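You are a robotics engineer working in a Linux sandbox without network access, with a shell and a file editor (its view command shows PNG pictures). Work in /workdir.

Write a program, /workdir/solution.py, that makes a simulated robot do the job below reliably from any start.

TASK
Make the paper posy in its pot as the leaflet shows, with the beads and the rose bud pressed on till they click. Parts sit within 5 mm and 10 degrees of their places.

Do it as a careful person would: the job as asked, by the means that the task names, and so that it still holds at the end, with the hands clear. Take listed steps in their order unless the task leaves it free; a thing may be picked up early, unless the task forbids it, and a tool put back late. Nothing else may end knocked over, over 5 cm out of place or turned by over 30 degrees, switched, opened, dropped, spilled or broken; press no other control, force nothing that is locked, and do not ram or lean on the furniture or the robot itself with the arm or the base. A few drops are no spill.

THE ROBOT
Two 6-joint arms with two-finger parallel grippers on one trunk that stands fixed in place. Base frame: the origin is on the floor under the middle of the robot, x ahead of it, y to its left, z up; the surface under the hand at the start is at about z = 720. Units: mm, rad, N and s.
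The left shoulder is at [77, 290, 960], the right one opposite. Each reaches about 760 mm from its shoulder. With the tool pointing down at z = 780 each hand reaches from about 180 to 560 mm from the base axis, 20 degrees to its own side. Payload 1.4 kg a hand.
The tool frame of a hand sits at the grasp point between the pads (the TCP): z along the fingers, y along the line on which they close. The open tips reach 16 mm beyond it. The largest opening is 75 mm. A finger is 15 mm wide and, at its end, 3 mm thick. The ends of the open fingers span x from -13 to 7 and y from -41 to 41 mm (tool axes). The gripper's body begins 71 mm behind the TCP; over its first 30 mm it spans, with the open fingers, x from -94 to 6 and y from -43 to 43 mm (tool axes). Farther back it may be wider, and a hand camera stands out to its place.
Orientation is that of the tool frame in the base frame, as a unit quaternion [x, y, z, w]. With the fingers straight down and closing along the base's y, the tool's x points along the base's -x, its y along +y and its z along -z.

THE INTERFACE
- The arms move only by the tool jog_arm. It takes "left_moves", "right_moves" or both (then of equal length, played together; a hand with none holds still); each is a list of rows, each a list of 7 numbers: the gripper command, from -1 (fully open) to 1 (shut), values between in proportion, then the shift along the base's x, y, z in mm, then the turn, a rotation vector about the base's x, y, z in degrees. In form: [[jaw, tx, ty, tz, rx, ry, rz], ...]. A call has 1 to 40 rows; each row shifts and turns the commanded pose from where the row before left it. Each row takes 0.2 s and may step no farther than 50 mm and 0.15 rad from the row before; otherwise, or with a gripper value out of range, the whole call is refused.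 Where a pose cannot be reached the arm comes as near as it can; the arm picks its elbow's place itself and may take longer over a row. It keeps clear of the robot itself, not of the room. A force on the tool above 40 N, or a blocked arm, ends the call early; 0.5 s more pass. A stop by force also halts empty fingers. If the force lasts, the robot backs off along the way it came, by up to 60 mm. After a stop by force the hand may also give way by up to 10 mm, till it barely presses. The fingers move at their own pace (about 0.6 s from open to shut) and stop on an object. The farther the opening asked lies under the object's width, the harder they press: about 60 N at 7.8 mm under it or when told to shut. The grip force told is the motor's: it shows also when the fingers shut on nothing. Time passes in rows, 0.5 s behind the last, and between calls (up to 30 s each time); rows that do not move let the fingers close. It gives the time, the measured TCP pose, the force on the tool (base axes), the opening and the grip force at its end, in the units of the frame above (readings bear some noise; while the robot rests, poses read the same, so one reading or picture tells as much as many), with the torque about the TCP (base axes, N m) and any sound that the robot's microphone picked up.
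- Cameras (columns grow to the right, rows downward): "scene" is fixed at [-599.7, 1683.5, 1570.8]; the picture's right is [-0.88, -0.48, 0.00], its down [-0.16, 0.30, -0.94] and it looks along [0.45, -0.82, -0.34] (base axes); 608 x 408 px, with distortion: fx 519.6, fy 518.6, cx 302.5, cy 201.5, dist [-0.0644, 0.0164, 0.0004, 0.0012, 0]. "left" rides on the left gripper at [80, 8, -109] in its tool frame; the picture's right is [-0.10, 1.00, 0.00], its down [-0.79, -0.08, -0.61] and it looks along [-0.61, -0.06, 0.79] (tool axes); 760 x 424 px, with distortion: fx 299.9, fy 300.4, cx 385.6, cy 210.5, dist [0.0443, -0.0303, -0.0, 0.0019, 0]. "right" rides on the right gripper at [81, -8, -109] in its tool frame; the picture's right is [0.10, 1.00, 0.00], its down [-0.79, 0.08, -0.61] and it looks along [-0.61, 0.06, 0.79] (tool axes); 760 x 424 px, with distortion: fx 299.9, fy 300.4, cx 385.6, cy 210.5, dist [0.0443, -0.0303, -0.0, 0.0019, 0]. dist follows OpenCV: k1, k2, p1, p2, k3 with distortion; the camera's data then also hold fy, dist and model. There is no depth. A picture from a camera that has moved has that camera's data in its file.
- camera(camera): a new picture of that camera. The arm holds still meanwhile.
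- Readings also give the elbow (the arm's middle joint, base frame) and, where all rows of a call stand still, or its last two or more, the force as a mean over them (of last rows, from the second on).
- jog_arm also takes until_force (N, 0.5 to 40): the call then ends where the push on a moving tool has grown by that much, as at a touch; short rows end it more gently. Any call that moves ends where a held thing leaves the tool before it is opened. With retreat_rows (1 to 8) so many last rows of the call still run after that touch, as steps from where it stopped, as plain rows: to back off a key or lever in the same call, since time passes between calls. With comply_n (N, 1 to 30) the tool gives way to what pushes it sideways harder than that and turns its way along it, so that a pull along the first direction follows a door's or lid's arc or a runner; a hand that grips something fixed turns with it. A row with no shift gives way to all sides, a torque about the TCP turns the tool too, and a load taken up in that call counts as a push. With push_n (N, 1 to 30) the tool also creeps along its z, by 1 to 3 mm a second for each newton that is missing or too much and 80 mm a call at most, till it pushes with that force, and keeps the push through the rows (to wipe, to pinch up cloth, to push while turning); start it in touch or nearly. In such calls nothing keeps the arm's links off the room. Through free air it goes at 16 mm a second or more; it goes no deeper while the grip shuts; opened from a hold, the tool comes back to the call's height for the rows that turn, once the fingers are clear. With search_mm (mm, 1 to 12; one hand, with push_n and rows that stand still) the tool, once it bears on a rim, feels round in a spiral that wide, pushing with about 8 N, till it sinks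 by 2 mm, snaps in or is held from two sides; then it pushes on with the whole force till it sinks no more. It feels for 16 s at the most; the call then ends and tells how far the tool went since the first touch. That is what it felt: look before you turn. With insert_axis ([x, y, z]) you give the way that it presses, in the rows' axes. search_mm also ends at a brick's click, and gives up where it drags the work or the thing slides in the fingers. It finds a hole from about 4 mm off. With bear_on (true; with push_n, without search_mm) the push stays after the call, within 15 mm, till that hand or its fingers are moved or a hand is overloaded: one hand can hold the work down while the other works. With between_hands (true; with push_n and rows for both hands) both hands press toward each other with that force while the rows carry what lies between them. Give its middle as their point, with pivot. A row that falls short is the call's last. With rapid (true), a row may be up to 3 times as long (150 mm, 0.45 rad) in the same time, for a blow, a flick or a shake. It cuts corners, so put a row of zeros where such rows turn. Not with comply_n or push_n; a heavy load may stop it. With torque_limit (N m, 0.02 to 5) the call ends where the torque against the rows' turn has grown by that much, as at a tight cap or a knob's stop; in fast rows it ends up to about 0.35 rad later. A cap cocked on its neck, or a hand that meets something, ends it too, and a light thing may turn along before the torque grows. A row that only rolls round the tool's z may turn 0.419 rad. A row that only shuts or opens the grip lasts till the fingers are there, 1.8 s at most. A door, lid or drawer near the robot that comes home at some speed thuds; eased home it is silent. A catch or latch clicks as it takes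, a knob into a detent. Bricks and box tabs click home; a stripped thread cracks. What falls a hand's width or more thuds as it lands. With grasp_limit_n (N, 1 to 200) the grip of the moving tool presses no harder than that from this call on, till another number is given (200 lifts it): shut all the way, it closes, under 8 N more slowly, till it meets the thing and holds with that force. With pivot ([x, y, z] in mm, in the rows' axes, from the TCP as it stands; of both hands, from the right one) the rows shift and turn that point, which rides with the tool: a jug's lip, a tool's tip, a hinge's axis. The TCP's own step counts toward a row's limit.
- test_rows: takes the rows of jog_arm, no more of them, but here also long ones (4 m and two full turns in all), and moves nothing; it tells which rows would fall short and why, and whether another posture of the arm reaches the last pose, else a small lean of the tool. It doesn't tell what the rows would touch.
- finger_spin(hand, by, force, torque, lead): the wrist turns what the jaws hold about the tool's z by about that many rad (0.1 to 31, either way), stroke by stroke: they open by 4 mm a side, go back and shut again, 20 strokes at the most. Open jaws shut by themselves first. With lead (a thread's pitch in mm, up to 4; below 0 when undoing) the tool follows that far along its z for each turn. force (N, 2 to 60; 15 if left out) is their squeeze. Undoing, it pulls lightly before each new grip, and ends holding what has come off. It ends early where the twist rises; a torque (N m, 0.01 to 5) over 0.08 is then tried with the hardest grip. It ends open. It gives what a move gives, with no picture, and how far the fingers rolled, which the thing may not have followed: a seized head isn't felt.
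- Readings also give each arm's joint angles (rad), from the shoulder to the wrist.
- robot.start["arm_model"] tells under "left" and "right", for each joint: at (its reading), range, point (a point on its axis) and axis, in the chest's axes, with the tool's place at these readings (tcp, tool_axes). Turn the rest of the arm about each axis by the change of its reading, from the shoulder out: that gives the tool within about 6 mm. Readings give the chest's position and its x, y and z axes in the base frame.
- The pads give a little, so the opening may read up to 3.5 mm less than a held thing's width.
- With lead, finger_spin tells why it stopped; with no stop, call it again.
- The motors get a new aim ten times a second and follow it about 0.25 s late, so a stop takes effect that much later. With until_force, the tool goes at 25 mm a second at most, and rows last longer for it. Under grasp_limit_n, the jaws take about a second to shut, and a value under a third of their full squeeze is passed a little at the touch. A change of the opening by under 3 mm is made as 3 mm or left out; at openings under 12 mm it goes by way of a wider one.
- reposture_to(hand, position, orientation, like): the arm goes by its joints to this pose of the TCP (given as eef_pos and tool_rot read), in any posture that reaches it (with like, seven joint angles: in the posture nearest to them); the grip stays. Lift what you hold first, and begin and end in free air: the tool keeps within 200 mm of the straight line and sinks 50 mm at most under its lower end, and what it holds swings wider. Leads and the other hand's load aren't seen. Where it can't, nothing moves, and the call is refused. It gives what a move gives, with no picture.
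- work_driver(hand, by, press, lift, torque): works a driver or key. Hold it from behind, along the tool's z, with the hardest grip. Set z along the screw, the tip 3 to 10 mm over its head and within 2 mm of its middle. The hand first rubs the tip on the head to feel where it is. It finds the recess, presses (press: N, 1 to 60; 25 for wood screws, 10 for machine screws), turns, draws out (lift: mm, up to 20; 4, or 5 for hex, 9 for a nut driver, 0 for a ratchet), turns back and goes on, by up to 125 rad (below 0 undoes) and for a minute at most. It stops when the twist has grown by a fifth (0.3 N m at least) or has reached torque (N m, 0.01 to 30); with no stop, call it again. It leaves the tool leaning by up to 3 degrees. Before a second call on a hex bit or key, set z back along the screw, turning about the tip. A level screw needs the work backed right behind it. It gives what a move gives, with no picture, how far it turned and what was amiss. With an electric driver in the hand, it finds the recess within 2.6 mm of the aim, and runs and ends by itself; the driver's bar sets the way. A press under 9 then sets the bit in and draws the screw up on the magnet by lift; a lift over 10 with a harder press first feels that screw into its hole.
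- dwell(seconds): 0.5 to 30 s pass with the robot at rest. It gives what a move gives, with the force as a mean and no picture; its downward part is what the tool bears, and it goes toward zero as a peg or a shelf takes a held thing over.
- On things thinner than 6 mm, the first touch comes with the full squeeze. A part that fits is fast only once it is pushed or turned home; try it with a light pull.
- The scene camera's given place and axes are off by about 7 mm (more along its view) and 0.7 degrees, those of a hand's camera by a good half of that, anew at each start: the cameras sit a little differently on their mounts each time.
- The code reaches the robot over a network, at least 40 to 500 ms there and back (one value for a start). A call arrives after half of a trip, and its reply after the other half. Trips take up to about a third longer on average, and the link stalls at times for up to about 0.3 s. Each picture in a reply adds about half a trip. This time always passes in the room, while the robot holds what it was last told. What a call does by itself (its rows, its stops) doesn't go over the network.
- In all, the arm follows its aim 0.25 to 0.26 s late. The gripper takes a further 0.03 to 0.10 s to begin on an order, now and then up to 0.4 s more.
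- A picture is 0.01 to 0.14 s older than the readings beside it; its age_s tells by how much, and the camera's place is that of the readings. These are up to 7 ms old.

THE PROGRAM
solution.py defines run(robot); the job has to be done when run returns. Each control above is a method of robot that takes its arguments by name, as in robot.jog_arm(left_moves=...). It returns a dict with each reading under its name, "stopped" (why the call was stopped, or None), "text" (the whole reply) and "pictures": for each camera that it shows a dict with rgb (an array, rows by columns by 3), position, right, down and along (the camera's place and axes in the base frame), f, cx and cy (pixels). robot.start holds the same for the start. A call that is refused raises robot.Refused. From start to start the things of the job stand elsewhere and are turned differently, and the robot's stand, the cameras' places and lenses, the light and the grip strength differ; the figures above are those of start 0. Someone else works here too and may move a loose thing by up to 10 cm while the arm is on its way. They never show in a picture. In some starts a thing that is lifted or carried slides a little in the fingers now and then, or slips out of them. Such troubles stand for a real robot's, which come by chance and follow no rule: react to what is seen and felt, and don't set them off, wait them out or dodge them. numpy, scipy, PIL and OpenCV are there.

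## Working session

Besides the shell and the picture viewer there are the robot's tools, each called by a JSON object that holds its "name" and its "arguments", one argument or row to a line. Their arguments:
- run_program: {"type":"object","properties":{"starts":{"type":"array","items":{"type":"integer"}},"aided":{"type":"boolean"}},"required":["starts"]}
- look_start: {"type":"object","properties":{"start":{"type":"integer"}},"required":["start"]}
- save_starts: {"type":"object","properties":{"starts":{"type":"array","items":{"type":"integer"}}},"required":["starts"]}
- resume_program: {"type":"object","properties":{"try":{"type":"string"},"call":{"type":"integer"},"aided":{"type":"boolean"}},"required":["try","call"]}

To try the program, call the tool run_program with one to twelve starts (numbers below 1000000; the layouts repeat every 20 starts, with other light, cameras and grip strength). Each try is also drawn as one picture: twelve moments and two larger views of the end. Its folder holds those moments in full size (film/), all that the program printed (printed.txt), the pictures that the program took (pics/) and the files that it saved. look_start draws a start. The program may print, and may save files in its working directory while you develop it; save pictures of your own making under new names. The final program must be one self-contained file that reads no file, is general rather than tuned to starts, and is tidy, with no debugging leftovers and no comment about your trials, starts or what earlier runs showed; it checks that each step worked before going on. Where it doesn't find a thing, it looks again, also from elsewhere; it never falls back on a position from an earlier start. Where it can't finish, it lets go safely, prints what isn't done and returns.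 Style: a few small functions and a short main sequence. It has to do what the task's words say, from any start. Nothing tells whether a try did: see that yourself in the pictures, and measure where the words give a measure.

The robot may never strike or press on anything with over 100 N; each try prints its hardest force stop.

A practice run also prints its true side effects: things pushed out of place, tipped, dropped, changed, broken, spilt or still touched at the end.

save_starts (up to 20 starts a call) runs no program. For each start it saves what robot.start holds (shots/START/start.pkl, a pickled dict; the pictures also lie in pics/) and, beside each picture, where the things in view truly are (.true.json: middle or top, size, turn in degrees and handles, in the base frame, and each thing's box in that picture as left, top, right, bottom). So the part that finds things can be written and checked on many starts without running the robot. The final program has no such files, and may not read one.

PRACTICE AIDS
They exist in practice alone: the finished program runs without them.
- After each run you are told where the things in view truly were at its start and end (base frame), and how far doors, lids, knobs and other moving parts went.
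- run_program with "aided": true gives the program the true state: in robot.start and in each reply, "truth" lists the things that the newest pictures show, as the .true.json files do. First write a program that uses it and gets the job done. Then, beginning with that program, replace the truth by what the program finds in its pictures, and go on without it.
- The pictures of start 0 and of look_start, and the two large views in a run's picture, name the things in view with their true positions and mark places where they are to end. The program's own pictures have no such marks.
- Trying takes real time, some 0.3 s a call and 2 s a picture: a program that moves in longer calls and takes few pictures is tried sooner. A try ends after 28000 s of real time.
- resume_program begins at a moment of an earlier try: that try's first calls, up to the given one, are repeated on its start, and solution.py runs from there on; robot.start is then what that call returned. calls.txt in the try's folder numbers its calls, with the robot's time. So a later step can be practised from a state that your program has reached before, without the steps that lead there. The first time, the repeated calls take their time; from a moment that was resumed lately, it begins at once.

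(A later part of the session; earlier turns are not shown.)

```bash
cd /workdir; head -8 runs/004_start0/printed.txt; ls runs/004_start0; python3 - <<'E'
import pickle,numpy as np
L=pickle.load(open('/workdir/runs/004_start0/log.pkl','rb'))
for r in L:
    if 'out of reach' in r['text']:
        print([l for l in r['text'].split('\n') if 'reach' in l or 'angles' in l and l.startswith(r['cmd'][0])])
E
python3 -c "import numpy,scipy,cv2,PIL;print(numpy.__version__,scipy.__version__,cv2.__version__,PIL.__version__)"; python3 -c "import matplotlib"; python3 -c "import numba"
```

```text
/workdir/runs/004_start0 ['.link', 'solution.py', 'printed.txt', 'pics']
left [ 250.  330. 1000.] err [ 3.5 -2.3 -1.7] [ 0.11 -0.23 -0.11] F [1.2, -0.8, 1.1] w 75.0  
right [ 400. -100.  960.] err [-0.6  0.1  2.2] [ 0.   -0.23  0.23] F [-3.1, -1.6, -1.5] w 75.0  
right [508. -80. 843.] err [-97.5 -17.3 103.3] [ -0.31 -26.79   0.2 ] F [-5.4, -1.8, -2.5] w 75.0  OUT
right [500. -91. 839.] err [-96.3 -18.5 100.2] [ 12.81 -22.39  -0.44] F [3.0, 1.5, 0.8] w 75.0  
right [483. -80. 831.] err [-95.3 -18.8 101.5] [  0.   -26.13   0.12] F [2.8, 0.2, 0.4] w 75.0  
right [480. -80. 811.] err [-94.7 -18.1 100.8] [  0.34 -26.16   0.06] F [2.4, 1.1, 0.1] w 75.0  
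right [ 495. -108.  811.] err [-97.2 -18.7 102.9] [ 20.36 -17.32  -0.13] F [-2.6, -0.4, -1.3] w 75.0  
calls.txt
film
film.png
log.pkl
pics
printed.txt
solution.py
['right_joint angles: [0.466, 0.784, 0.0, 0.88, 1.531, 1.55, 0.463]', 'right hand out of reach, approached as far as the arm can: row 1 (row 1: joint 4 at its end (1 is at the shoulder); short by 8.0 mm and 0.035 rad)']
['right_joint angles: [-0.414, -0.698, 0.0, 2.812, 0.499, 1.354, -0.349]', "right hand out of reach, approached as far as the arm can: row 5 (row 5: the arm would meet the robot's body; short by 3.0 mm and 0.07 rad)"]
['right_joint angles: [-0.386, -0.703, 0.0, 2.813, 0.499, 1.365, -0.332]', "right hand out of reach, approached as far as the arm can: row 1 (row 1: the arm would meet the robot's body; short by 23.0 mm and 0.035 rad)"]
['right_joint angles: [-0.386, -0.703, 0.0, 2.813, 0.499, 1.363, -0.332]', "right hand out of reach, approached as far as the arm can: row 1 (row 1: the arm would meet the robot's body; short by 29.0 mm and 0.087 rad)"]
['right_joint angles: [-0.386, -0.703, 0.0, 2.813, 0.499, 1.363, -0.332]', "right hand out of reach, approached as far as the arm can: row 1 (row 1: the arm would meet the robot's body; short by 5.0 mm and 0.105 rad)"]
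['right_joint angles: [-0.227, -0.365, 0.0, 1.688, 1.527, 1.414, -0.291]', 'right hand out of reach, approached as far as the arm can: row 2 (row 2: joint 4 at its end (1 is at the shoulder); short by 20.0 mm and 0.0 rad)']
['left_joint angles: [0.318, 1.052, 0.0, 0.625, 1.487, 1.555, 0.316]', 'left hand out of reach, approached as far as the arm can: row 3 (row 3: joint 4 at its end (1 is at the shoulder); short by 15.0 mm and 0.017 rad)']
2.3.5 1.16.1 4.12.0 12.3.0Traceback (most recent call last):
  File "<string>", line 1, in <module>
    import matplotlib
ModuleNotFoundError: No module named 'matplotlib'
Traceback (most recent call last):
  File "<string>", line 1, in <module>
    import numba
ModuleNotFoundError: No module named 'numba'
```

```bash
cd /workdir; cat > tools/kincheck.py <<'E'
import pickle,numpy as np
from scipy.spatial.transform import Rotation as Rot
np.set_printoptions(precision=2,suppress=True,linewidth=200)
for s in range(0,20,3):
    st=pickle.load(open(f'shots/{s}/start.pkl','rb'))
    for h in ['left','right']:
        m=st['arm_model'][h]
        # bring to zero pose
        P=np.array(m['point']);A=np.array(m['axis']);q=np.array(m['at']);tcp=np.array(m['tcp']);T=np.array(m['tool_axes'])
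        z=np.array([0,0,0,np.pi/2,np.pi/2,np.pi/2,0])
        for i in range(7):
            if i==2: continue
            R=Rot.from_rotvec(A[i]/np.linalg.norm(A[i])*(z[i]-q[i]))
            P[i+1:]=R.apply(P[i+1:]-P[i])+P[i] if i<6 else P[i+1:]
            if i<6: A[i+1:]=R.apply(A[i+1:])
            tcp=R.apply(tcp-P[i])+P[i];T=R.apply(T)
        print(s,h,st['chest position'],P[[0,1,3,4,5,6]].ravel(),tcp)
        if s==0: print(A,T)
    for c in ['left','right']:
        p=st[c];R=Rot.from_quat(st[c+'_tool_rot']).inv()
        print('   cam',c,R.apply(p['position']-st[c+'_eef_pos']),np.round(R.apply([p['right'],p['down'],p['along']]).ravel(),3).tolist())
E
python3 tools/kincheck.py
```

```text
0 left [-0.0, 0.1, 960.0] [ 60.   300.   -40.9   80.   300.     0.    80.05 300.   263.97 324.98 299.92 324.03 364.47 300.03 249.96 325.   300.06 214.73] [280.98 300.07  83.67]
[[ 0.  0. -1.]
 [ 0.  1.  0.]
 [ 0.  0.  0.]
 [ 0.  1.  0.]
 [ 0.  1.  0.]
 [ 1.  0. -0.]
 [ 0. -0.  1.]] [[-1.  0.  0.]
 [ 0.  1.  0.]
 [-0.  0. -1.]]
0 right [-0.0, 0.1, 960.0] [  60.   -300.    -40.9    80.05 -299.99    0.     79.98 -299.95  264.01  325.05 -299.96  323.97  364.53 -300.04  249.96  325.02 -300.04  214.67] [ 280.99 -300.01   83.68]
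[[ 0.  0.  1.]
 [ 0.  1.  0.]
 [ 0.  0.  0.]
 [ 0.  1.  0.]
 [ 0.  1.  0.]
 [-1.  0. -0.]
 [-0.  0. -1.]] [[-1. -0. -0.]
 [-0.  1.  0.]
 [-0.  0. -1.]]Traceback (most recent call last):
  File "/workdir/tools/kincheck.py", line 20, in <module>
    p=st[c];R=Rot.from_quat(st[c+'_tool_rot']).inv()
      ~~^^^
KeyError: 'left'
```

```bash
cd /workdir; sed -i "s/p=st\[c\];/p=st['pictures'][c];/; s/if s==0: print(A,T)/pass/" tools/kincheck.py; python3 tools/kincheck.py | cut -c1-190 | grep -v "^[0-9]* left"
```

```text
0 right [-0.0, 0.1, 960.0] [  60.   -300.    -40.9    80.05 -299.99    0.     79.98 -299.95  264.01  325.05 -299.96  323.97  364.53 -300.04  249.96  325.02 -300.04  214.67] [ 280.99 -300.01 
   cam left [  80.12    9.99 -108.86] [-0.099, 0.995, 0.002, -0.787, -0.077, -0.613, -0.609, -0.063, 0.79]
   cam right [  81.23   -7.83 -108.25] [0.096, 0.995, 0.002, -0.788, 0.078, -0.611, -0.609, 0.057, 0.791]
3 right [-0.2, -0.1, 959.9] [  60.   -300.    -40.9    80.04 -299.97   -0.     79.99 -299.96  264.02  325.04 -299.97  323.96  364.54 -300.    249.99  324.99 -300.02  214.65] [ 281.   -300.01
   cam left [  82.37    8.13 -108.9 ] [-0.097, 0.995, 0.001, -0.788, -0.077, -0.611, -0.608, -0.06, 0.791]
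   cam right [  80.1    -8.49 -108.51] [0.097, 0.995, -0.001, -0.787, 0.076, -0.612, -0.609, 0.06, 0.791]
6 right [-0.1, 0.1, 960.0] [  60.   -300.    -40.9    79.99 -299.99    0.     79.97 -300.01  264.02  325.01 -299.99  323.97  364.48 -299.97  250.02  325.01 -299.96  214.67] [ 280.98 -299.98 
   cam left [  78.32    7.65 -108.92] [-0.099, 0.995, -0.001, -0.788, -0.079, -0.611, -0.608, -0.06, 0.792]
   cam right [  80.01   -7.1  -108.93] [0.096, 0.995, -0.001, -0.788, 0.075, -0.612, -0.609, 0.059, 0.791]
9 right [-0.0, 0.2, 959.9] [  60.   -300.    -40.9    80.01 -300.02    0.     80.03 -299.97  263.96  324.95 -299.93  324.04  364.51 -299.95  249.94  324.95 -299.98  214.73] [ 280.92 -299.99 
   cam left [  82.37    7.24 -108.92] [-0.097, 0.995, 0.001, -0.787, -0.077, -0.612, -0.609, -0.06, 0.791]
   cam right [  79.57   -8.45 -108.87] [0.098, 0.995, 0.001, -0.787, 0.078, -0.612, -0.609, 0.059, 0.791]
12 right [0.3, 0.2, 960.1] [  60.   -300.    -40.9    80.01 -299.99    0.     79.95 -299.96  263.97  324.96 -299.98  323.97  364.52 -299.99  249.99  324.93 -300.01  214.67] [ 280.95 -299.99 
   cam left [  81.52    9.98 -108.86] [-0.098, 0.995, -0.001, -0.787, -0.078, -0.612, -0.61, -0.059, 0.791]
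   cam right [  80.33   -7.91 -108.27] [0.097, 0.995, -0.0, -0.786, 0.076, -0.613, -0.61, 0.059, 0.79]
15 right [0.0, -0.1, 960.0] [  60.   -300.    -40.9    80.02 -299.95    0.     79.97 -299.95  263.98  325.02 -299.98  324.04  364.47 -299.95  250.02  325.01 -299.95  214.73] [ 280.97 -300.04
   cam left [  80.2    9.8 -109.3] [-0.096, 0.995, -0.0, -0.787, -0.076, -0.613, -0.61, -0.059, 0.79]
   cam right [  80.47   -8.05 -108.9 ] [0.099, 0.995, -0.001, -0.786, 0.078, -0.613, -0.61, 0.062, 0.79]
18 right [-0.0, 0.0, 960.2] [  60.   -300.    -40.9    80.03 -299.97   -0.     79.98 -300.01  264.02  325.04 -299.93  323.96  364.49 -300.03  249.96  325.03 -300.    214.66] [ 280.99 -299.97
   cam left [  81.24    5.84 -108.96] [-0.095, 0.995, -0.001, -0.786, -0.076, -0.614, -0.611, -0.058, 0.79]
   cam right [  79.72   -8.03 -108.92] [0.099, 0.995, -0.002, -0.786, 0.078, -0.613, -0.61, 0.062, 0.79]
```

```bash
cd /workdir; cat > dev/kin0.py <<'E'
LO=np.array([-2.583,-1.536,0.035,-1.536,0.035,-2.059]);HI=np.array([3.019,2.059,3.054,1.536,3.107,2.059])
def Rx(a): c,s=np.cos(a),np.sin(a); return np.array([[1,0,0],[0,c,-s],[0,s,c]])
def Ry(a): c,s=np.cos(a),np.sin(a); return np.array([[c,0,s],[0,1,0],[-s,0,c]])
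def Rz(a): c,s=np.cos(a),np.sin(a); return np.array([[c,-s,0],[s,c,0],[0,0,1]])
DOWN=np.diag([-1.,1,-1])
def fk(h,q):
    g=1 if h=='right' else -1
    R=Rz(g*q[0]);p=np.array([60,-300*g,960.])+R@[20,0,0]
    R=R@Ry(q[1]);p=p+R@[0,0,264]
    R=R@Ry(q[2]-np.pi/2);p=p+R@[245,0,60]
    R=R@Ry(q[3]-np.pi/2);p=p+R@[0,0,-74]
    R=R@Rx(-g*(q[4]-np.pi/2))@Rz(-g*q[5])@DOWN
    return p+R@[44,0,166.3],R
def ik(h,p,R):
    g=1 if h=='right' else -1
    c=np.asarray(p)-R@[44,0,166.3]-[60,-300*g,960.]
    a=np.arctan2(c[1],c[0]);M=Rz(-a)@R@DOWN
    b=np.arcsin(np.clip(-M[1,2],-1,1));t=np.arctan2(M[0,2],M[2,2]);r=np.arctan2(M[1,0],M[1,1])
    x=np.hypot(c[0],c[1])-20+74*np.sin(t);z=c[2]+74*np.cos(t);d=np.hypot(x,z);f=np.hypot(245,60)
    k=(264**2+d*d-f*f)/(2*264*d);e=(264**2+f*f-d*d)/(2*264*f)
    if abs(k)>1 or abs(e)>1: return None
    q1=np.arctan2(x,z)-np.arccos(k);q2=np.pi-np.arccos(e)+np.arctan2(60,245)
    return np.array([g*a,q1,q2,t+np.pi-q1-q2,np.pi/2-g*b,-g*r])
def margin(h,p,R):
    q=ik(h,p,R)
    return -9 if q is None else min((q-LO).min(),(HI-q).min(),q[2]-0.45)
E
python3 - <<'E'
import numpy as np,pickle
from scipy.spatial.transform import Rotation as Rot
exec(open('/workdir/dev/kin0.py').read())
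np.set_printoptions(precision=3,suppress=True,linewidth=200)
L=pickle.load(open('/workdir/runs/004_start0/log.pkl','rb'))
for r in L[::6]:
  for h in ['left','right']:
    q=np.delete(r[h+'_joint angles'],2);p,R=fk(h,q);Rm=Rot.from_quat(r[h+'_tool_rot'])
    print(h,p-r[h+'_eef_pos'],(Rot.from_matrix(R)*Rm.inv()).as_rotvec(),ik(h,r[h+'_eef_pos'],Rm.as_matrix())-q)
# reach along the arm's plane
for pitch in [-30,-15,0,15,30,45,60,75,90]:
    out=[]
    for z in [730,780,830,880,930,980]:
        ok=[r for r in range(100,900,5) if margin('right',[60+r,-300,z],Ry(-np.radians(pitch))@DOWN)>0.03]
        out.append((ok[0],ok[-1]) if ok else None)
    print(pitch,out)
E
```

```text
left [-0.207 -0.131 -0.033] [ 0.    -0.001 -0.002] [-0.001  0.001 -0.001  0.001 -0.     0.001]
right [ 0.162 -0.113  0.138] [-0.001 -0.     0.001] [-0.    -0.001  0.002 -0.001 -0.001  0.001]Traceback (most recent call last):
  File "<stdin>", line 8, in <module>
KeyError: 'left_joint angles'
```

```bash
cd /workdir; python3 - <<'E'
import numpy as np,pickle
from scipy.spatial.transform import Rotation as Rot
exec(open('/workdir/dev/kin0.py').read())
np.set_printoptions(precision=3,suppress=True,linewidth=200)
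L=pickle.load(open('/workdir/runs/004_start0/log.pkl','rb'))
print([r for r in L if 'left_joint angles' not in r][0].keys())
for r in [r for r in L if 'left_joint angles' in r][::6]:
  for h in ['left','right']:
    q=np.delete(r[h+'_joint angles'],2);p,R=fk(h,q);Rm=Rot.from_quat(r[h+'_tool_rot'])
    print(h,p-r[h+'_eef_pos'],(Rot.from_matrix(R)*Rm.inv()).as_rotvec(),ik(h,r[h+'_eef_pos'],Rm.as_matrix())-q)
# reach along the arm's plane
for pitch in [-30,-15,0,15,30,45,60,75,90]:
    out=[]
    for z in [730,780,830,880,930,980]:
        ok=[r for r in range(100,900,5) if margin('right',[60+r,-300,z],Ry(-np.radians(pitch))@DOWN)>0.03]
        out.append((ok[0],ok[-1]) if ok else None)
    print(pitch,out)
E
```

```text
dict_keys(['stopped', 'text', 'taken', 'truth', 'pictures'])
left [-0.207 -0.131 -0.033] [ 0.    -0.001 -0.002] [-0.001  0.001 -0.001  0.001 -0.     0.001]
right [ 0.162 -0.113  0.138] [-0.001 -0.     0.001] [-0.    -0.001  0.002 -0.001 -0.001  0.001]
left [-0.48  -0.088  0.085] [0.    0.002 0.   ] [-0.001  0.    -0.    -0.002 -0.001 -0.001]
right [0.059 0.275 0.445] [ 0.001 -0.    -0.   ] [-0.     0.001  0.001 -0.001  0.001 -0.001]
left [0.02  0.012 0.185] [ 0. -0.  0.] [-0.     0.     0.001 -0.    -0.    -0.   ]
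right [-0.052 -0.043 -0.004] [-0.001  0.001  0.001] [-0.    -0.     0.    -0.001 -0.001  0.001]
left [-0.002 -0.113 -0.024] [0.    0.001 0.   ] [-0.001 -0.     0.    -0.    -0.    -0.001]
right [0.101 0.034 0.193] [-0.001 -0.     0.001] [-0.001  0.001  0.    -0.    -0.001 -0.   ]
left [ 0.253 -0.094  0.307] [-0.001 -0.001 -0.   ] [0.    0.001 0.    0.001 0.    0.   ]
right [ 0.047 -0.239 -0.141] [-0.  0. -0.] [ 0.001 -0.    -0.     0.    -0.     0.001]
-30 [(100, 355), (100, 345), (100, 320), (100, 275), (100, 200), None]
-15 [(100, 425), (100, 420), (100, 405), (100, 370), (100, 320), (140, 190)]
0 [(100, 485), (100, 480), (100, 475), (100, 460), (100, 425), (100, 375)]
15 [(135, 550), (110, 545), (100, 535), (100, 525), (100, 505), (100, 475)]
30 [(195, 610), (180, 610), (100, 600), (100, 590), (100, 570), (100, 545)]
45 [(250, 670), (250, 670), (220, 665), (130, 655), (100, 640), (100, 620)]
60 [(350, 710), (300, 715), (295, 715), (260, 710), (170, 700), (140, 685)]
75 [(485, 735), (450, 745), (390, 750), (330, 750), (300, 745), (210, 735)]
90 [(595, 735), (580, 750), (555, 765), (505, 770), (410, 770), (330, 765)]
```

```bash
cd /workdir; cat > dev/base0.py <<'E'
import numpy as np, pickle, os, time
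from scipy.spatial.transform import Rotation as Rot
exec(open('/workdir/dev/kin0.py').read())
LOG=[]
def keep(r,**kw):
    d={k:v for k,v in r.items() if k!='pictures'}
    d['pictures']={c:{a:b for a,b in p.items()} for c,p in r.get('pictures',{}).items()}
    d.update(kw); LOG.append(d); return r
def dump(): pickle.dump(LOG,open('log.pkl','wb'))
def ori(yaw=0,pitch=0,roll=0):
    return Rz(np.radians(yaw))@Ry(-np.radians(pitch))@Rz(np.radians(roll))@DOWN
def aimpose(h,target,dist,yaw,pitch,up=0,roll=0):
    R=ori(yaw,pitch,roll); sg=-1 if h=='right' else 1
    c=np.array([81,8*sg,-109.]); al=np.array([-0.61,-0.06*sg,0.79]); dn=np.array([-0.79,-0.08*sg,-0.61])
    v=al*np.cos(np.radians(up))-dn*np.sin(np.radians(up))
    return np.array(target)-R@(c+v*dist),R
class Arm:
    def __init__(s,robot,hand):
        s.robot=robot;s.h=hand;s.r=robot.start;s.jaw=-1;s.sync()
    def sync(s):
        s.p=np.array(s.r[s.h+'_eef_pos']);s.R=Rot.from_quat(s.r[s.h+'_tool_rot']).as_matrix()
    def go(s,p,R=None,jaw=None,step=30,still=2,**kw):
        R=s.R if R is None else R
        if jaw is not None: s.jaw=jaw
        d=np.array(p,float)-s.p; w=Rot.from_matrix(R@s.R.T).as_rotvec()
        n=int(max(np.linalg.norm(d)/step,np.linalg.norm(w)/0.12))+1
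        m=min(margin(s.h,s.p+d*k/n,Rot.from_rotvec(w*k/n).as_matrix()@s.R) for k in range(1,n+1))
        if m<0.01:
            print('SKIP',s.h,np.round(p),m); return None
        rows=[[s.jaw,*(d/n),*np.degrees(w/n)]]*n+[[s.jaw,0,0,0,0,0,0]]*still
        for i in range(0,len(rows),40):
            r=s.robot.jog_arm(**{s.h+'_moves':[list(map(float,x)) for x in rows[i:i+40]]},**kw)
            if r['stopped']: break
        s.p=np.array(p,float);s.R=R;s.r=r
        keep(r,cmd=(s.h,s.p.copy(),R))
        e=np.array(r[s.h+'_eef_pos'])-s.p; a=np.degrees(Rot.from_matrix(Rot.from_quat(r[s.h+'_tool_rot']).as_matrix()@R.T).as_rotvec())
        print(s.h,np.round(s.p),'err',np.round(e,1),np.round(a,2),'F',r[s.h+'_force'],'w',r[s.h+'_width'],r['stopped'] or '', 'OUT' if 'out of reach' in r['text'] else '')
        if r['stopped'] or 'out of reach' in r['text']: s.sync()
        return r
    def look(s,**kw): return keep(s.robot.camera(camera=s.h),state=s.r and {k:v for k,v in s.r.items() if k not in('pictures','text')},**kw)
    def aim(s,*a,**k):
        if s.go(*aimpose(s.h,*a,**k)) is not None: s.look()
E
cat > dev/e1.py <<'E'
def run(robot):
    keep(robot.start)
    L=Arm(robot,'left');R=Arm(robot,'right')
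    L.go([300,300,1000],ori())
    R.go([400,-100,930],ori(20,10))
    pot=[518,-77,795]
    for d,yaw,pitch,up,roll in [(150,25,0,25,0),(150,25,5,25,70),(150,25,5,25,-70),(170,25,10,10,0),(160,25,25,10,0),(190,25,45,10,0),(170,25,15,15,40),(170,25,15,15,-40)]:
        R.aim(pot,d,yaw,pitch,up,roll)
    R.go([430,-150,930],ori(0,10))
    R.aim([489,-323,790],200,0,10,0)
    R.aim([489,-323,780],190,0,40,0)
    R.go([400,-300,880],ori(0,10))
    R.aim([489,-257,760],200,0,10,0,-70)
    R.go([400,-250,900],ori())
    R.aim([358,-331,728],150,0,-10,25)
    R.aim([358,-331,728],180,0,20,0)
    R.aim([382,-198,728],150,20,0,20)
    R.aim([365,-86,735],160,20,-10,25)
    R.aim([365,-86,735],185,20,25,0)
    R.go([400,-300,860],ori())
    R.aim([420,-435,728],160,0,0,20)
    R.aim([420,-435,728],180,0,25,0)
    R.go([400,-300,900],ori())
    R.go([350,-300,950],ori())
    L.go([380,120,930],ori())
    L.aim([490,77,800],210,0,10,0)
    L.aim([490,27,800],190,-20,45,0)
    L.aim([490,52,815],160,-20,30,0)
    L.go([420,120,930],ori(0,10))
    L.aim([613,180,728],220,0,15,10)
    L.go([380,120,900],ori())
    L.aim([346,134,728],160,0,-10,25)
    L.aim([346,134,728],185,-20,25,0)
    dump()
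E
cat dev/base0.py dev/e1.py > solution.py
```

```text
(no output)
```

{"name": "run_program", "arguments": {
  "starts": [0],
  "aided": true
}}

```text
start 0: the program ran to its end; ended at 84 s after 53 calls; force stops 0; side effects: none; picture: runs/005_start0/film.png
truly, at the start (base frame, mm): posy pot middle [518.0, -77.0, 763.0], turned 86.0 degrees; paper leaf middle [489.0, -257.0, 782.0], turned 0.0 degrees; paper leaf middle [489.0, -323.0, 782.0], turned 0.0 degrees; paper leaf middle [489.0, -389.0, 782.0], turned 0.0 degrees; short stem middle [490.0, 152.0, 770.0], turned -90.0 degrees; star flower middle [358.0, -331.0, 728.0], turned 110.0 degrees; short stem middle [490.0, 102.0, 770.0], turned -90.0 degrees; star flower middle [328.0, -483.0, 728.0], turned 117.0 degrees; short stem middle [490.0, 52.0, 770.0], turned -90.0 degrees; star flower middle [477.0, -464.0, 728.0], turned 164.0 degrees; long stem middle [490.0, 2.0, 791.0], turned -90.0 degrees; rose calyx middle [613.0, 180.0, 725.0], turned 120.0 degrees; large petal cup middle [365.0, -86.0, 733.0], turned -58.0 degrees; middle petal cup middle [346.0, 134.0, 733.0], turned -97.0 degrees; small petal cup middle [524.0, -186.0, 732.0], turned 71.0 degrees; yellow bead middle [382.0, -198.0, 727.0], turned 45.0 degrees
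truly, at the end (base frame, mm): posy pot middle [518.0, -77.0, 763.0], turned 86.0 degrees; paper leaf middle [491.0, -257.0, 782.0], turned 0.0 degrees; paper leaf middle [489.0, -323.0, 782.0], turned 0.0 degrees; paper leaf middle [489.0, -390.0, 782.0], turned 0.0 degrees; short stem middle [490.0, 152.0, 770.0], turned -90.0 degrees; star flower middle [360.0, -330.0, 728.0], turned 110.0 degrees; short stem middle [490.0, 102.0, 771.0], turned -95.0 degrees; star flower middle [328.0, -483.0, 728.0], turned 117.0 degrees; short stem middle [490.0, 52.0, 770.0], turned -90.0 degrees; star flower middle [477.0, -464.0, 728.0], turned 164.0 degrees; long stem middle [490.0, 2.0, 791.0], turned -84.0 degrees; rose calyx middle [613.0, 180.0, 725.0], turned 120.0 degrees; large petal cup middle [365.0, -86.0, 733.0], turned -58.0 degrees; middle petal cup middle [346.0, 134.0, 733.0], turned -97.0 degrees; small petal cup middle [524.0, -186.0, 732.0], turned 71.0 degrees; yellow bead middle [382.0, -198.0, 727.0], turned 45.0 degrees
2. -68. 844.] err [ 1.5 -0.4  1.6] [ 0.71 -0.19 -0.24] F [-3.2, -2.4, -0.3] w 75.0  
right [522. -85. 844.] err [ 1.4 -0.3 -3.3] [-0.57  0.42  0.25] F [2.5, 1.6, 0.3] w 75.0  
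right [ 430. -150.  930.] err [ 3.5  1.5 -0.8] [ 0.24  0.13 -0.09] F [2.2, 0.7, -0.7] w 75.0  
right [ 440. -327.  831.] err [2.  0.3 3.2] [-0.45 -0.21 -0.15] F [0.2, -1.1, 0.5] w 75.0  
right [ 436. -326.  789.] err [-0.6  0.7 -2.2] [-0.15  0.38  0.07] F [2.3, 0.7, 1.2] w 75.0  
right [ 400. -300.  880.] err [ 1.1 -0.6  0.1] [ 0.21 -0.55  0.25] F [-3.6, -1.2, -0.5] w 75.0  
right [ 463. -220.  805.] err [ 0.4 -0.1  2.3] [ 0.12 -0.03  0.05] F [-0.9, -0.5, 0.0] w 75.0  
right [ 400. -250.  900.] err [-0.4  0.3 -2.9] [-0.11  0.46 -0.34] F [3.0, 0.1, -0.4] w 75.0  
right [ 412. -326.  756.] err [ 2.5 19.6 42.5] [ 5.06 -0.7   2.66] F [-9.2, 2.3, 17.5] w 75.0  
right [ 320. -334.  749.] err [ 2.3  1.7 -2.4] [0.11 0.19 0.02] F [2.1, 0.3, -0.9] w 75.0  
right [ 414. -182.  762.] err [-1.4 -2.9  1.7] [-0.66  0.46 -0.42] F [-3.9, -0.7, 1.6] w 75.0  
right [414. -63. 773.] err [  5.  -25.4   9.9] [-2.99  0.51 -2.66] F [-4.0, -8.2, 2.3] w 74.4  
right [ 324. -104.  755.] err [ 1.3  1.9 -0.4] [-0.29  0.43  0.13] F [2.7, 0.1, -3.0] w 75.0  
right [ 400. -300.  860.] err [ 2.5  2.3 -0.8] [-0.11 -0.23  0.11] F [-3.5, 0.1, 0.2] w 75.0  
right [ 453. -432.  771.] err [-1.  13.   8.4] [1.26 0.57 1.03] F [-4.6, 4.1, 2.6] w 75.0  
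right [ 380. -438.  746.] err [ 0.8  1.6 -3.3] [ 0.14  0.51 -0.09] F [1.9, -0.7, -1.7] w 75.0  
right [ 400. -300.  900.] err [0.7 1.6 0.2] [0.23 0.   0.23] F [-3.5, -0.2, 0.3] w 75.0  
right [ 350. -300.  950.] err [ 3.6  3.  -0.9] [0.23 0.11 0.23] F [1.8, -0.3, 0.4] w 75.0  
left [380. 120. 930.] err [1.7 0.4 0.5] [-0.34 -0.11 -0.23] F [-3.4, 2.3, -0.4] w 75.0  
left [434.  82. 848.] err [1.5 0.6 1.7] [-0.25  0.02  0.21] F [0.9, -0.2, 1.2] w 75.0  
left [441.  49. 804.] err [-0.2  1.1 -1.3] [-0.18  0.54  0.2 ] F [1.7, -0.7, -0.8] w 75.0  
left [469.  61. 822.] err [-2.  -0.5  1.1] [ 0.03 -0.5  -0.  ] F [-2.2, 2.0, 0.0] w 75.0  
left [420. 120. 930.] err [-2.   0.2 -1.9] [ 0.15  0.02 -0.45] F [4.9, -2.9, 0.8] w 75.0  
left [571. 182. 805.] err [-1.2 -1.3  1.4] [-0.01 -0.4   0.11] F [1.3, -0.1, -0.1] w 75.0  
left [380. 120. 900.] err [ 1.8  2.  -2.9] [0.23 0.23 0.  ] F [0.7, -0.4, -0.6] w 75.0  
left [399. 129. 766.] err [-0.8 -0.1  2.9] [ 0.11 -0.13 -0.01] F [-2.6, 0.8, 1.5] w 75.0  
left [305. 152. 748.] err [ 1.2  0.  -1.3] [-0.28  0.45  0.35] F [1.9, -1.2, -0.2] w 75.0
```

```bash
cd /workdir; cat > tools/sheet.py <<'E'
import sys,glob
from PIL import Image,ImageDraw
def sheet(fs,out,cols=2,crop=None,scale=1,rot=False):
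    ims=[]
    for f in fs:
        im=Image.open(f).convert('RGB')
        if crop: im=im.crop(crop)
        if scale!=1: im=im.resize((int(im.width*scale),int(im.height*scale)),Image.BICUBIC)
        if rot: im=im.rotate(180)
        ImageDraw.Draw(im).text((3,3),f.split('/')[-1],fill=(255,0,255));ims.append(im)
    w,h=ims[0].size;S=Image.new('RGB',(w*cols,h*((len(ims)+cols-1)//cols)))
    for i,im in enumerate(ims):S.paste(im,((i%cols)*w,(i//cols)*h))
    S.save(out)
E
python3 - <<'E'
import sys,glob;sys.path.insert(0,'/workdir/tools')
from sheet import sheet
fs=sorted(glob.glob('/workdir/runs/005_start0/pics/*.png'))[3:]
print([f[-13:] for f in fs])
sheet(fs[:8],'/workdir/view/a.png',4,(245,0,525,330),1.7,True)
sheet(fs[8:],'/workdir/view/b.png',4,(185,0,585,300),1.2,True)
E
```

```text
['005_right.png', '007_right.png', '009_right.png', '012_right.png', '014_right.png', '018_right.png', '021_right.png', '025_right.png', '029_right.png', '031_right.png', '034_right.png', '036_right.png', '039_right.png', '043_right.png', '045_right.png', '/052_left.png', '/054_left.png', '/056_left.png', '/060_left.png', '/065_left.png', '/067_left.png']
```

View /workdir/view/a.png

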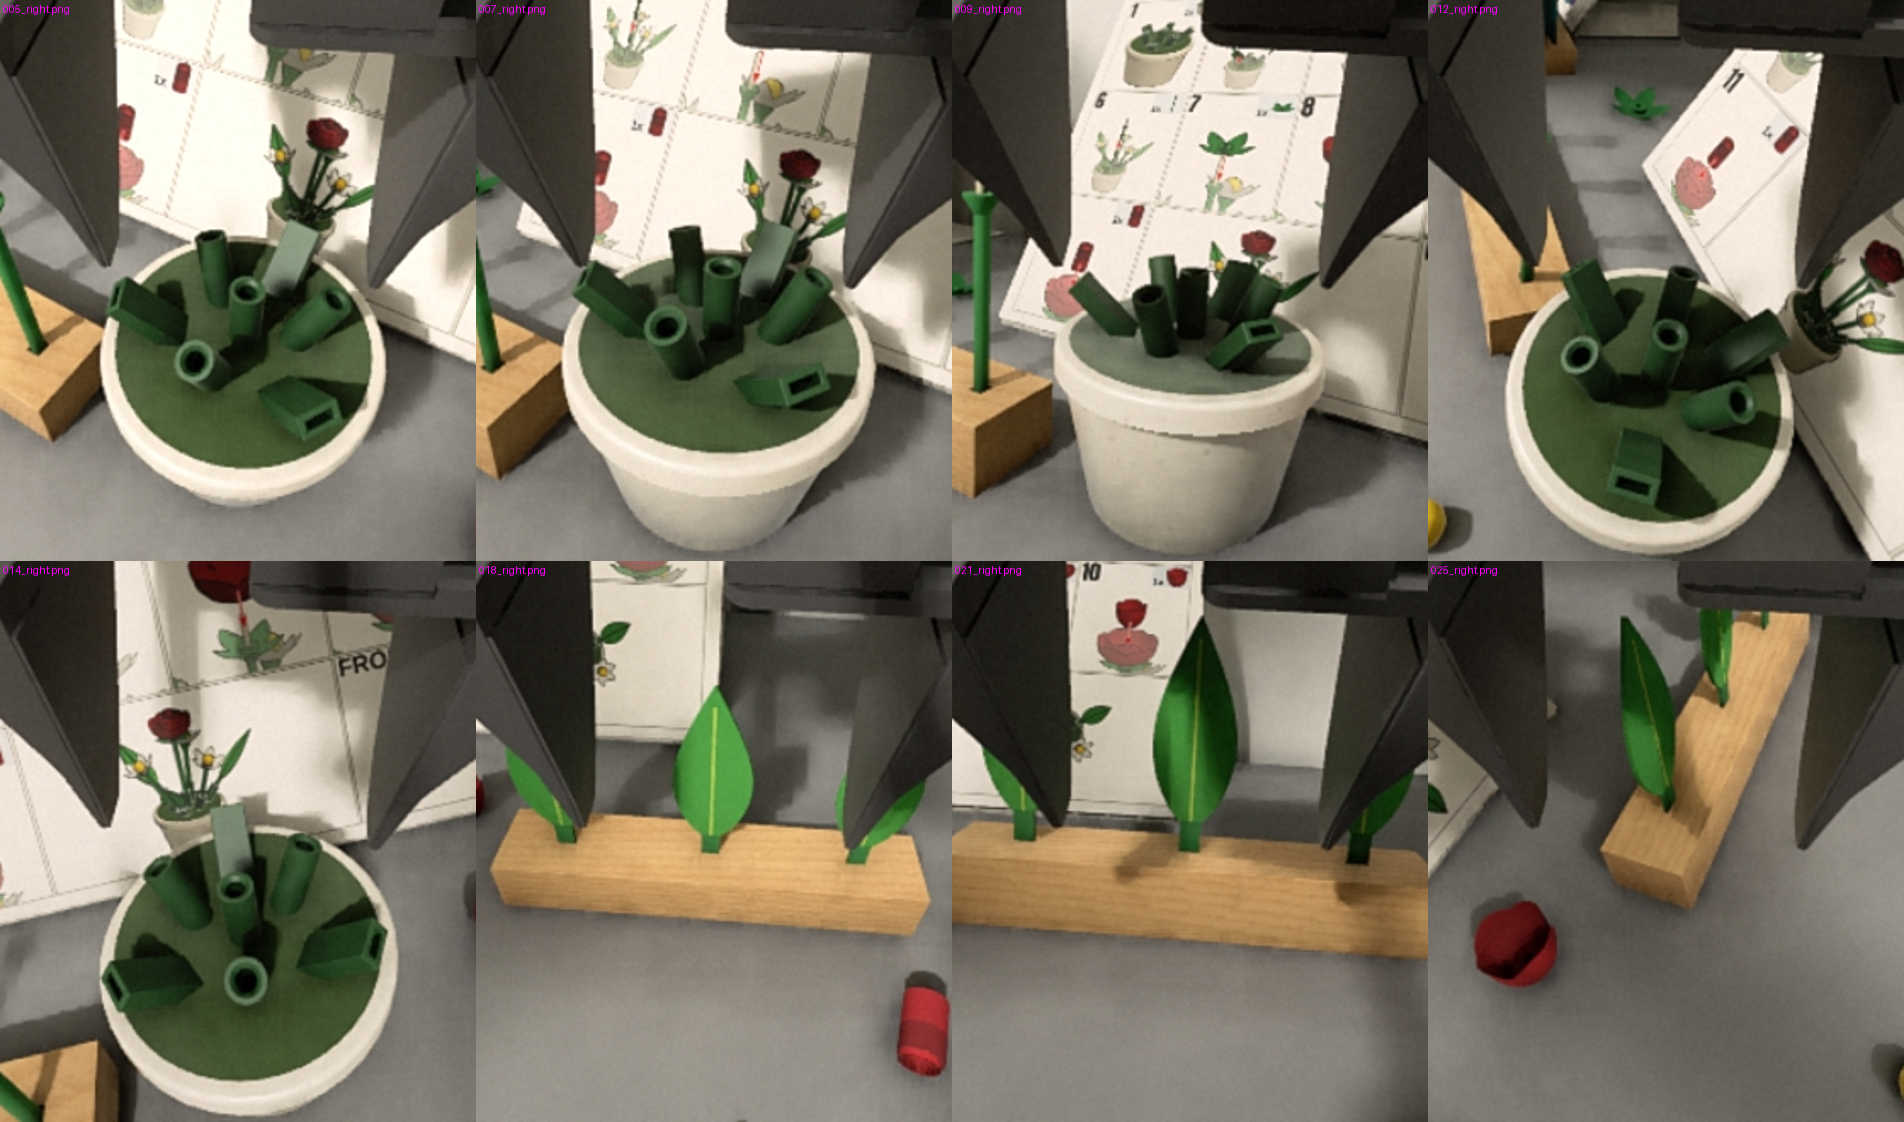

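View /workdir/view/b.png

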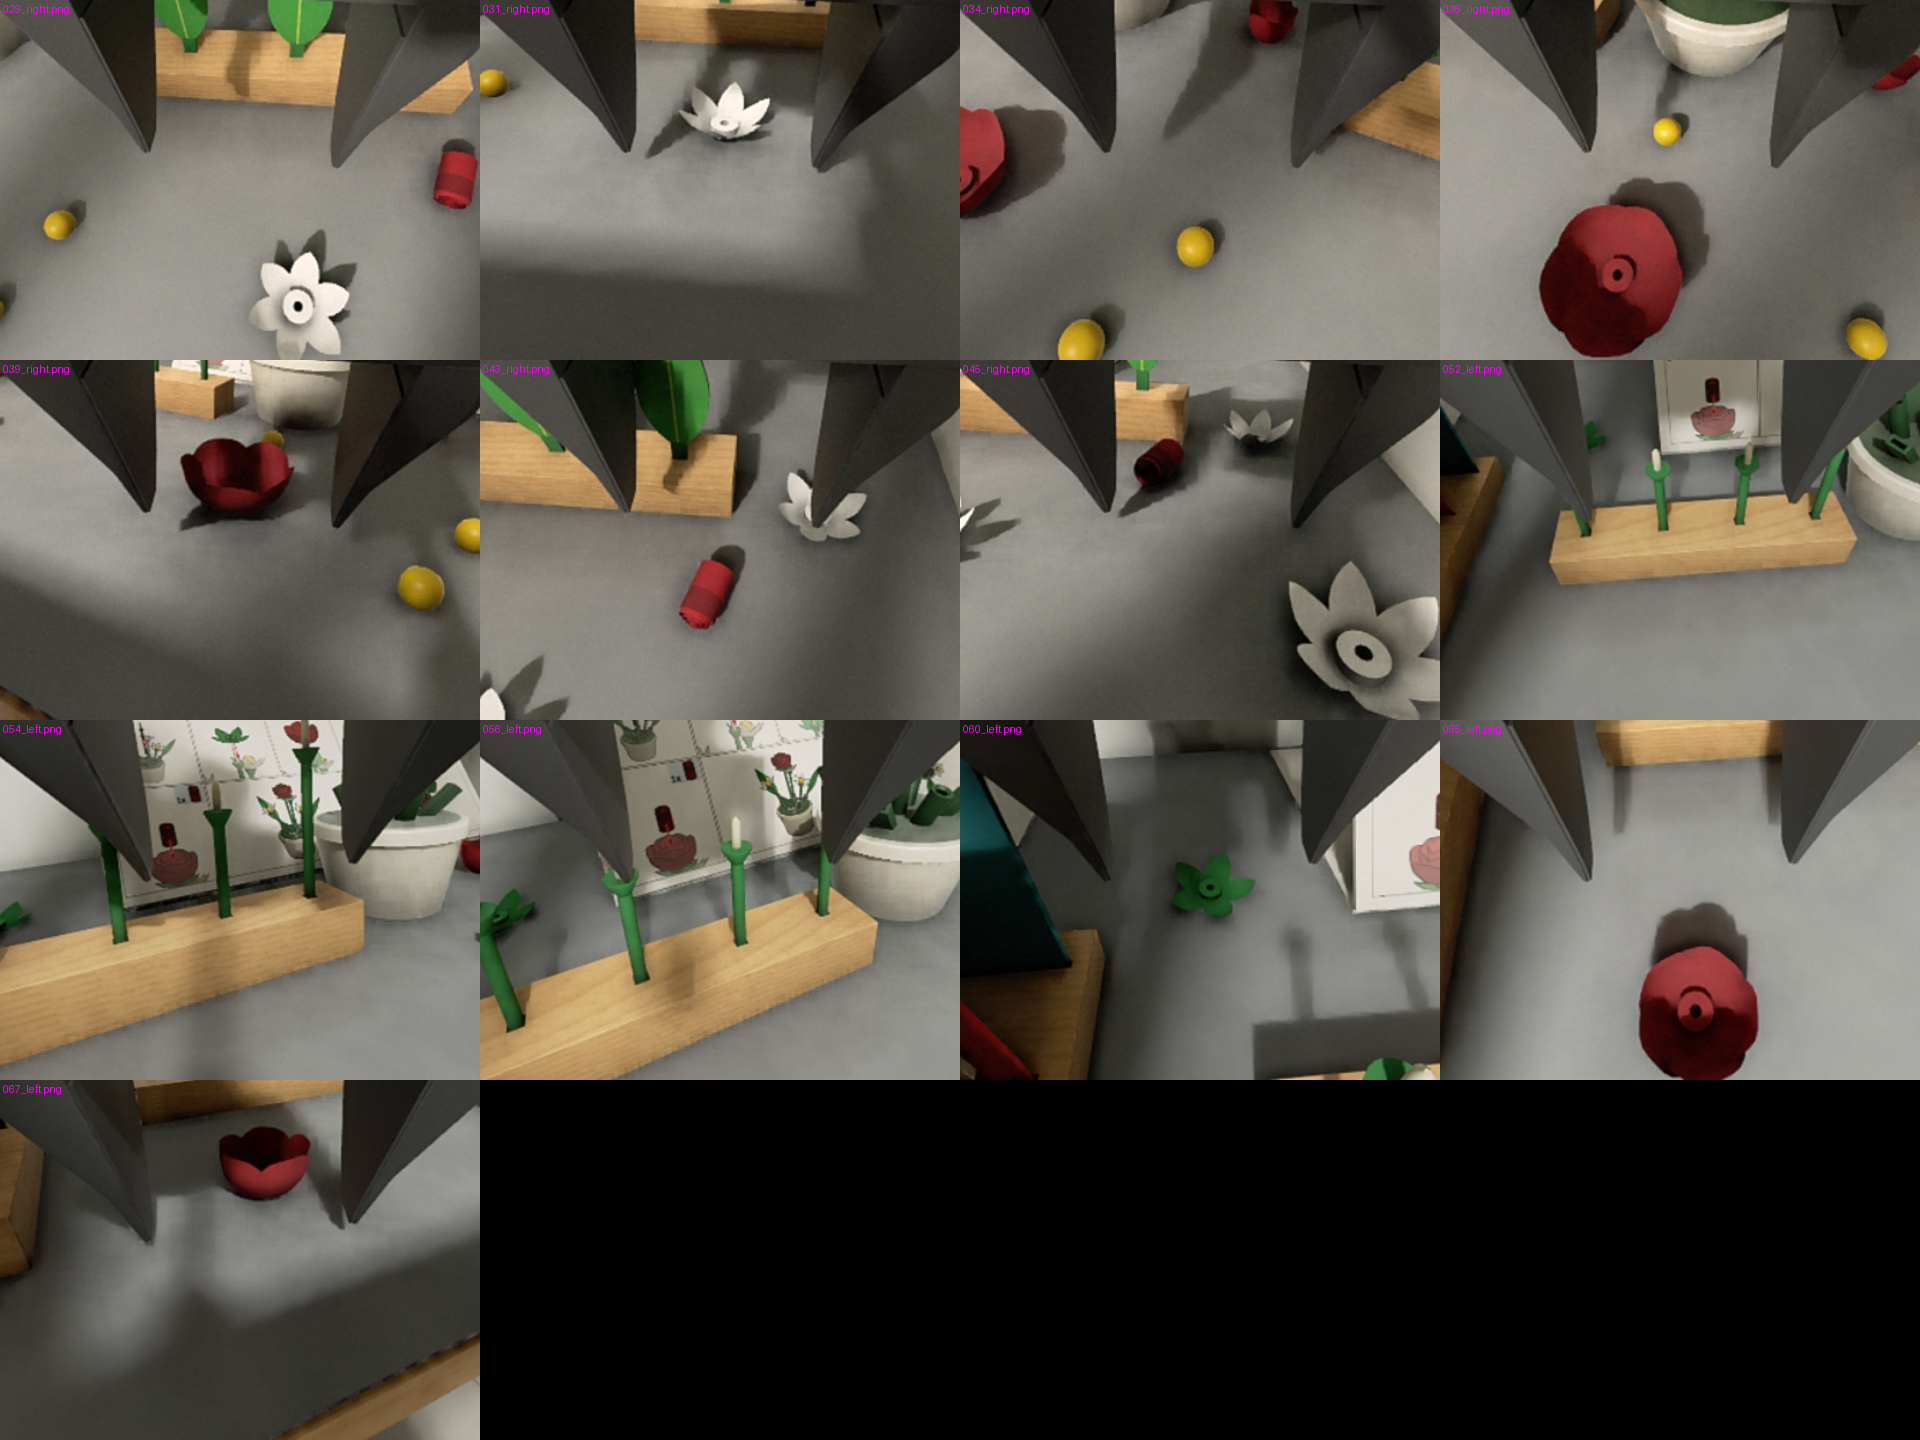

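```bash
cd /workdir
cat > dev/e2.py <<'E'
def run(robot):
    keep(robot.start)
    rng=np.random.default_rng(1)
    L=Arm(robot,'left');R=Arm(robot,'right')
    def tour(A,n,ys,base):
        k=0
        while k<n:
            p=np.array([rng.uniform(330,500),rng.uniform(*ys),rng.uniform(905,990)])
            az=np.degrees(np.arctan2(p[1]-base,p[0]-60))
            pit=rng.uniform(-10,45)
            Rm=ori(az+rng.uniform(-50,50),pit,0)@Rz(np.radians(rng.uniform(-70,70)))
            if margin(A.h,p,Rm)<0.08: continue
            pts=np.array([[x,y,z] for x in(-94,6) for y in(-45,45) for z in(-71,)]+[[100,0,-109],[0,41,16],[0,-41,16]])@Rm.T+p
            if pts[:,2].min()<885: continue
            c=p+Rm@[81,0,-109];al=Rm@[-0.61,0,0.79]
            if al[2]>-0.3: continue
            hit=c+al*(760-c[2])/al[2]
            if not(450<hit[0]<760 and -380<hit[1]<200): continue
            if A.go(p,Rm,step=45,still=3) is None: continue
            A.look();k+=1
            if k%5==0:
                for d in ([12,0,0],[0,12,0],[0,0,12]):
                    for sg in (1,-1):
                        if margin(A.h,p+np.array(d)*sg,Rm)<0.02: continue
                        if k%10==0 and d[2]==0 or k%10==5 and d[2]:
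                            A.go(p+np.array(d)*sg,still=0);A.go(p,still=3);A.look()
    L.go([280,330,1000],ori())
    tour(R,30,(-330,-20),-300)
    R.go([300,-330,1000],ori())
    tour(L,20,(-40,200),300)
    dump()
E
cat dev/base0.py dev/e2.py > solution.py; sed -i 's/^        print(s.h,np.round(s.p)/        if r["stopped"] or abs(e).max()>6: print(s.h,np.round(s.p)/' solution.py
```

```text
(no output)
```

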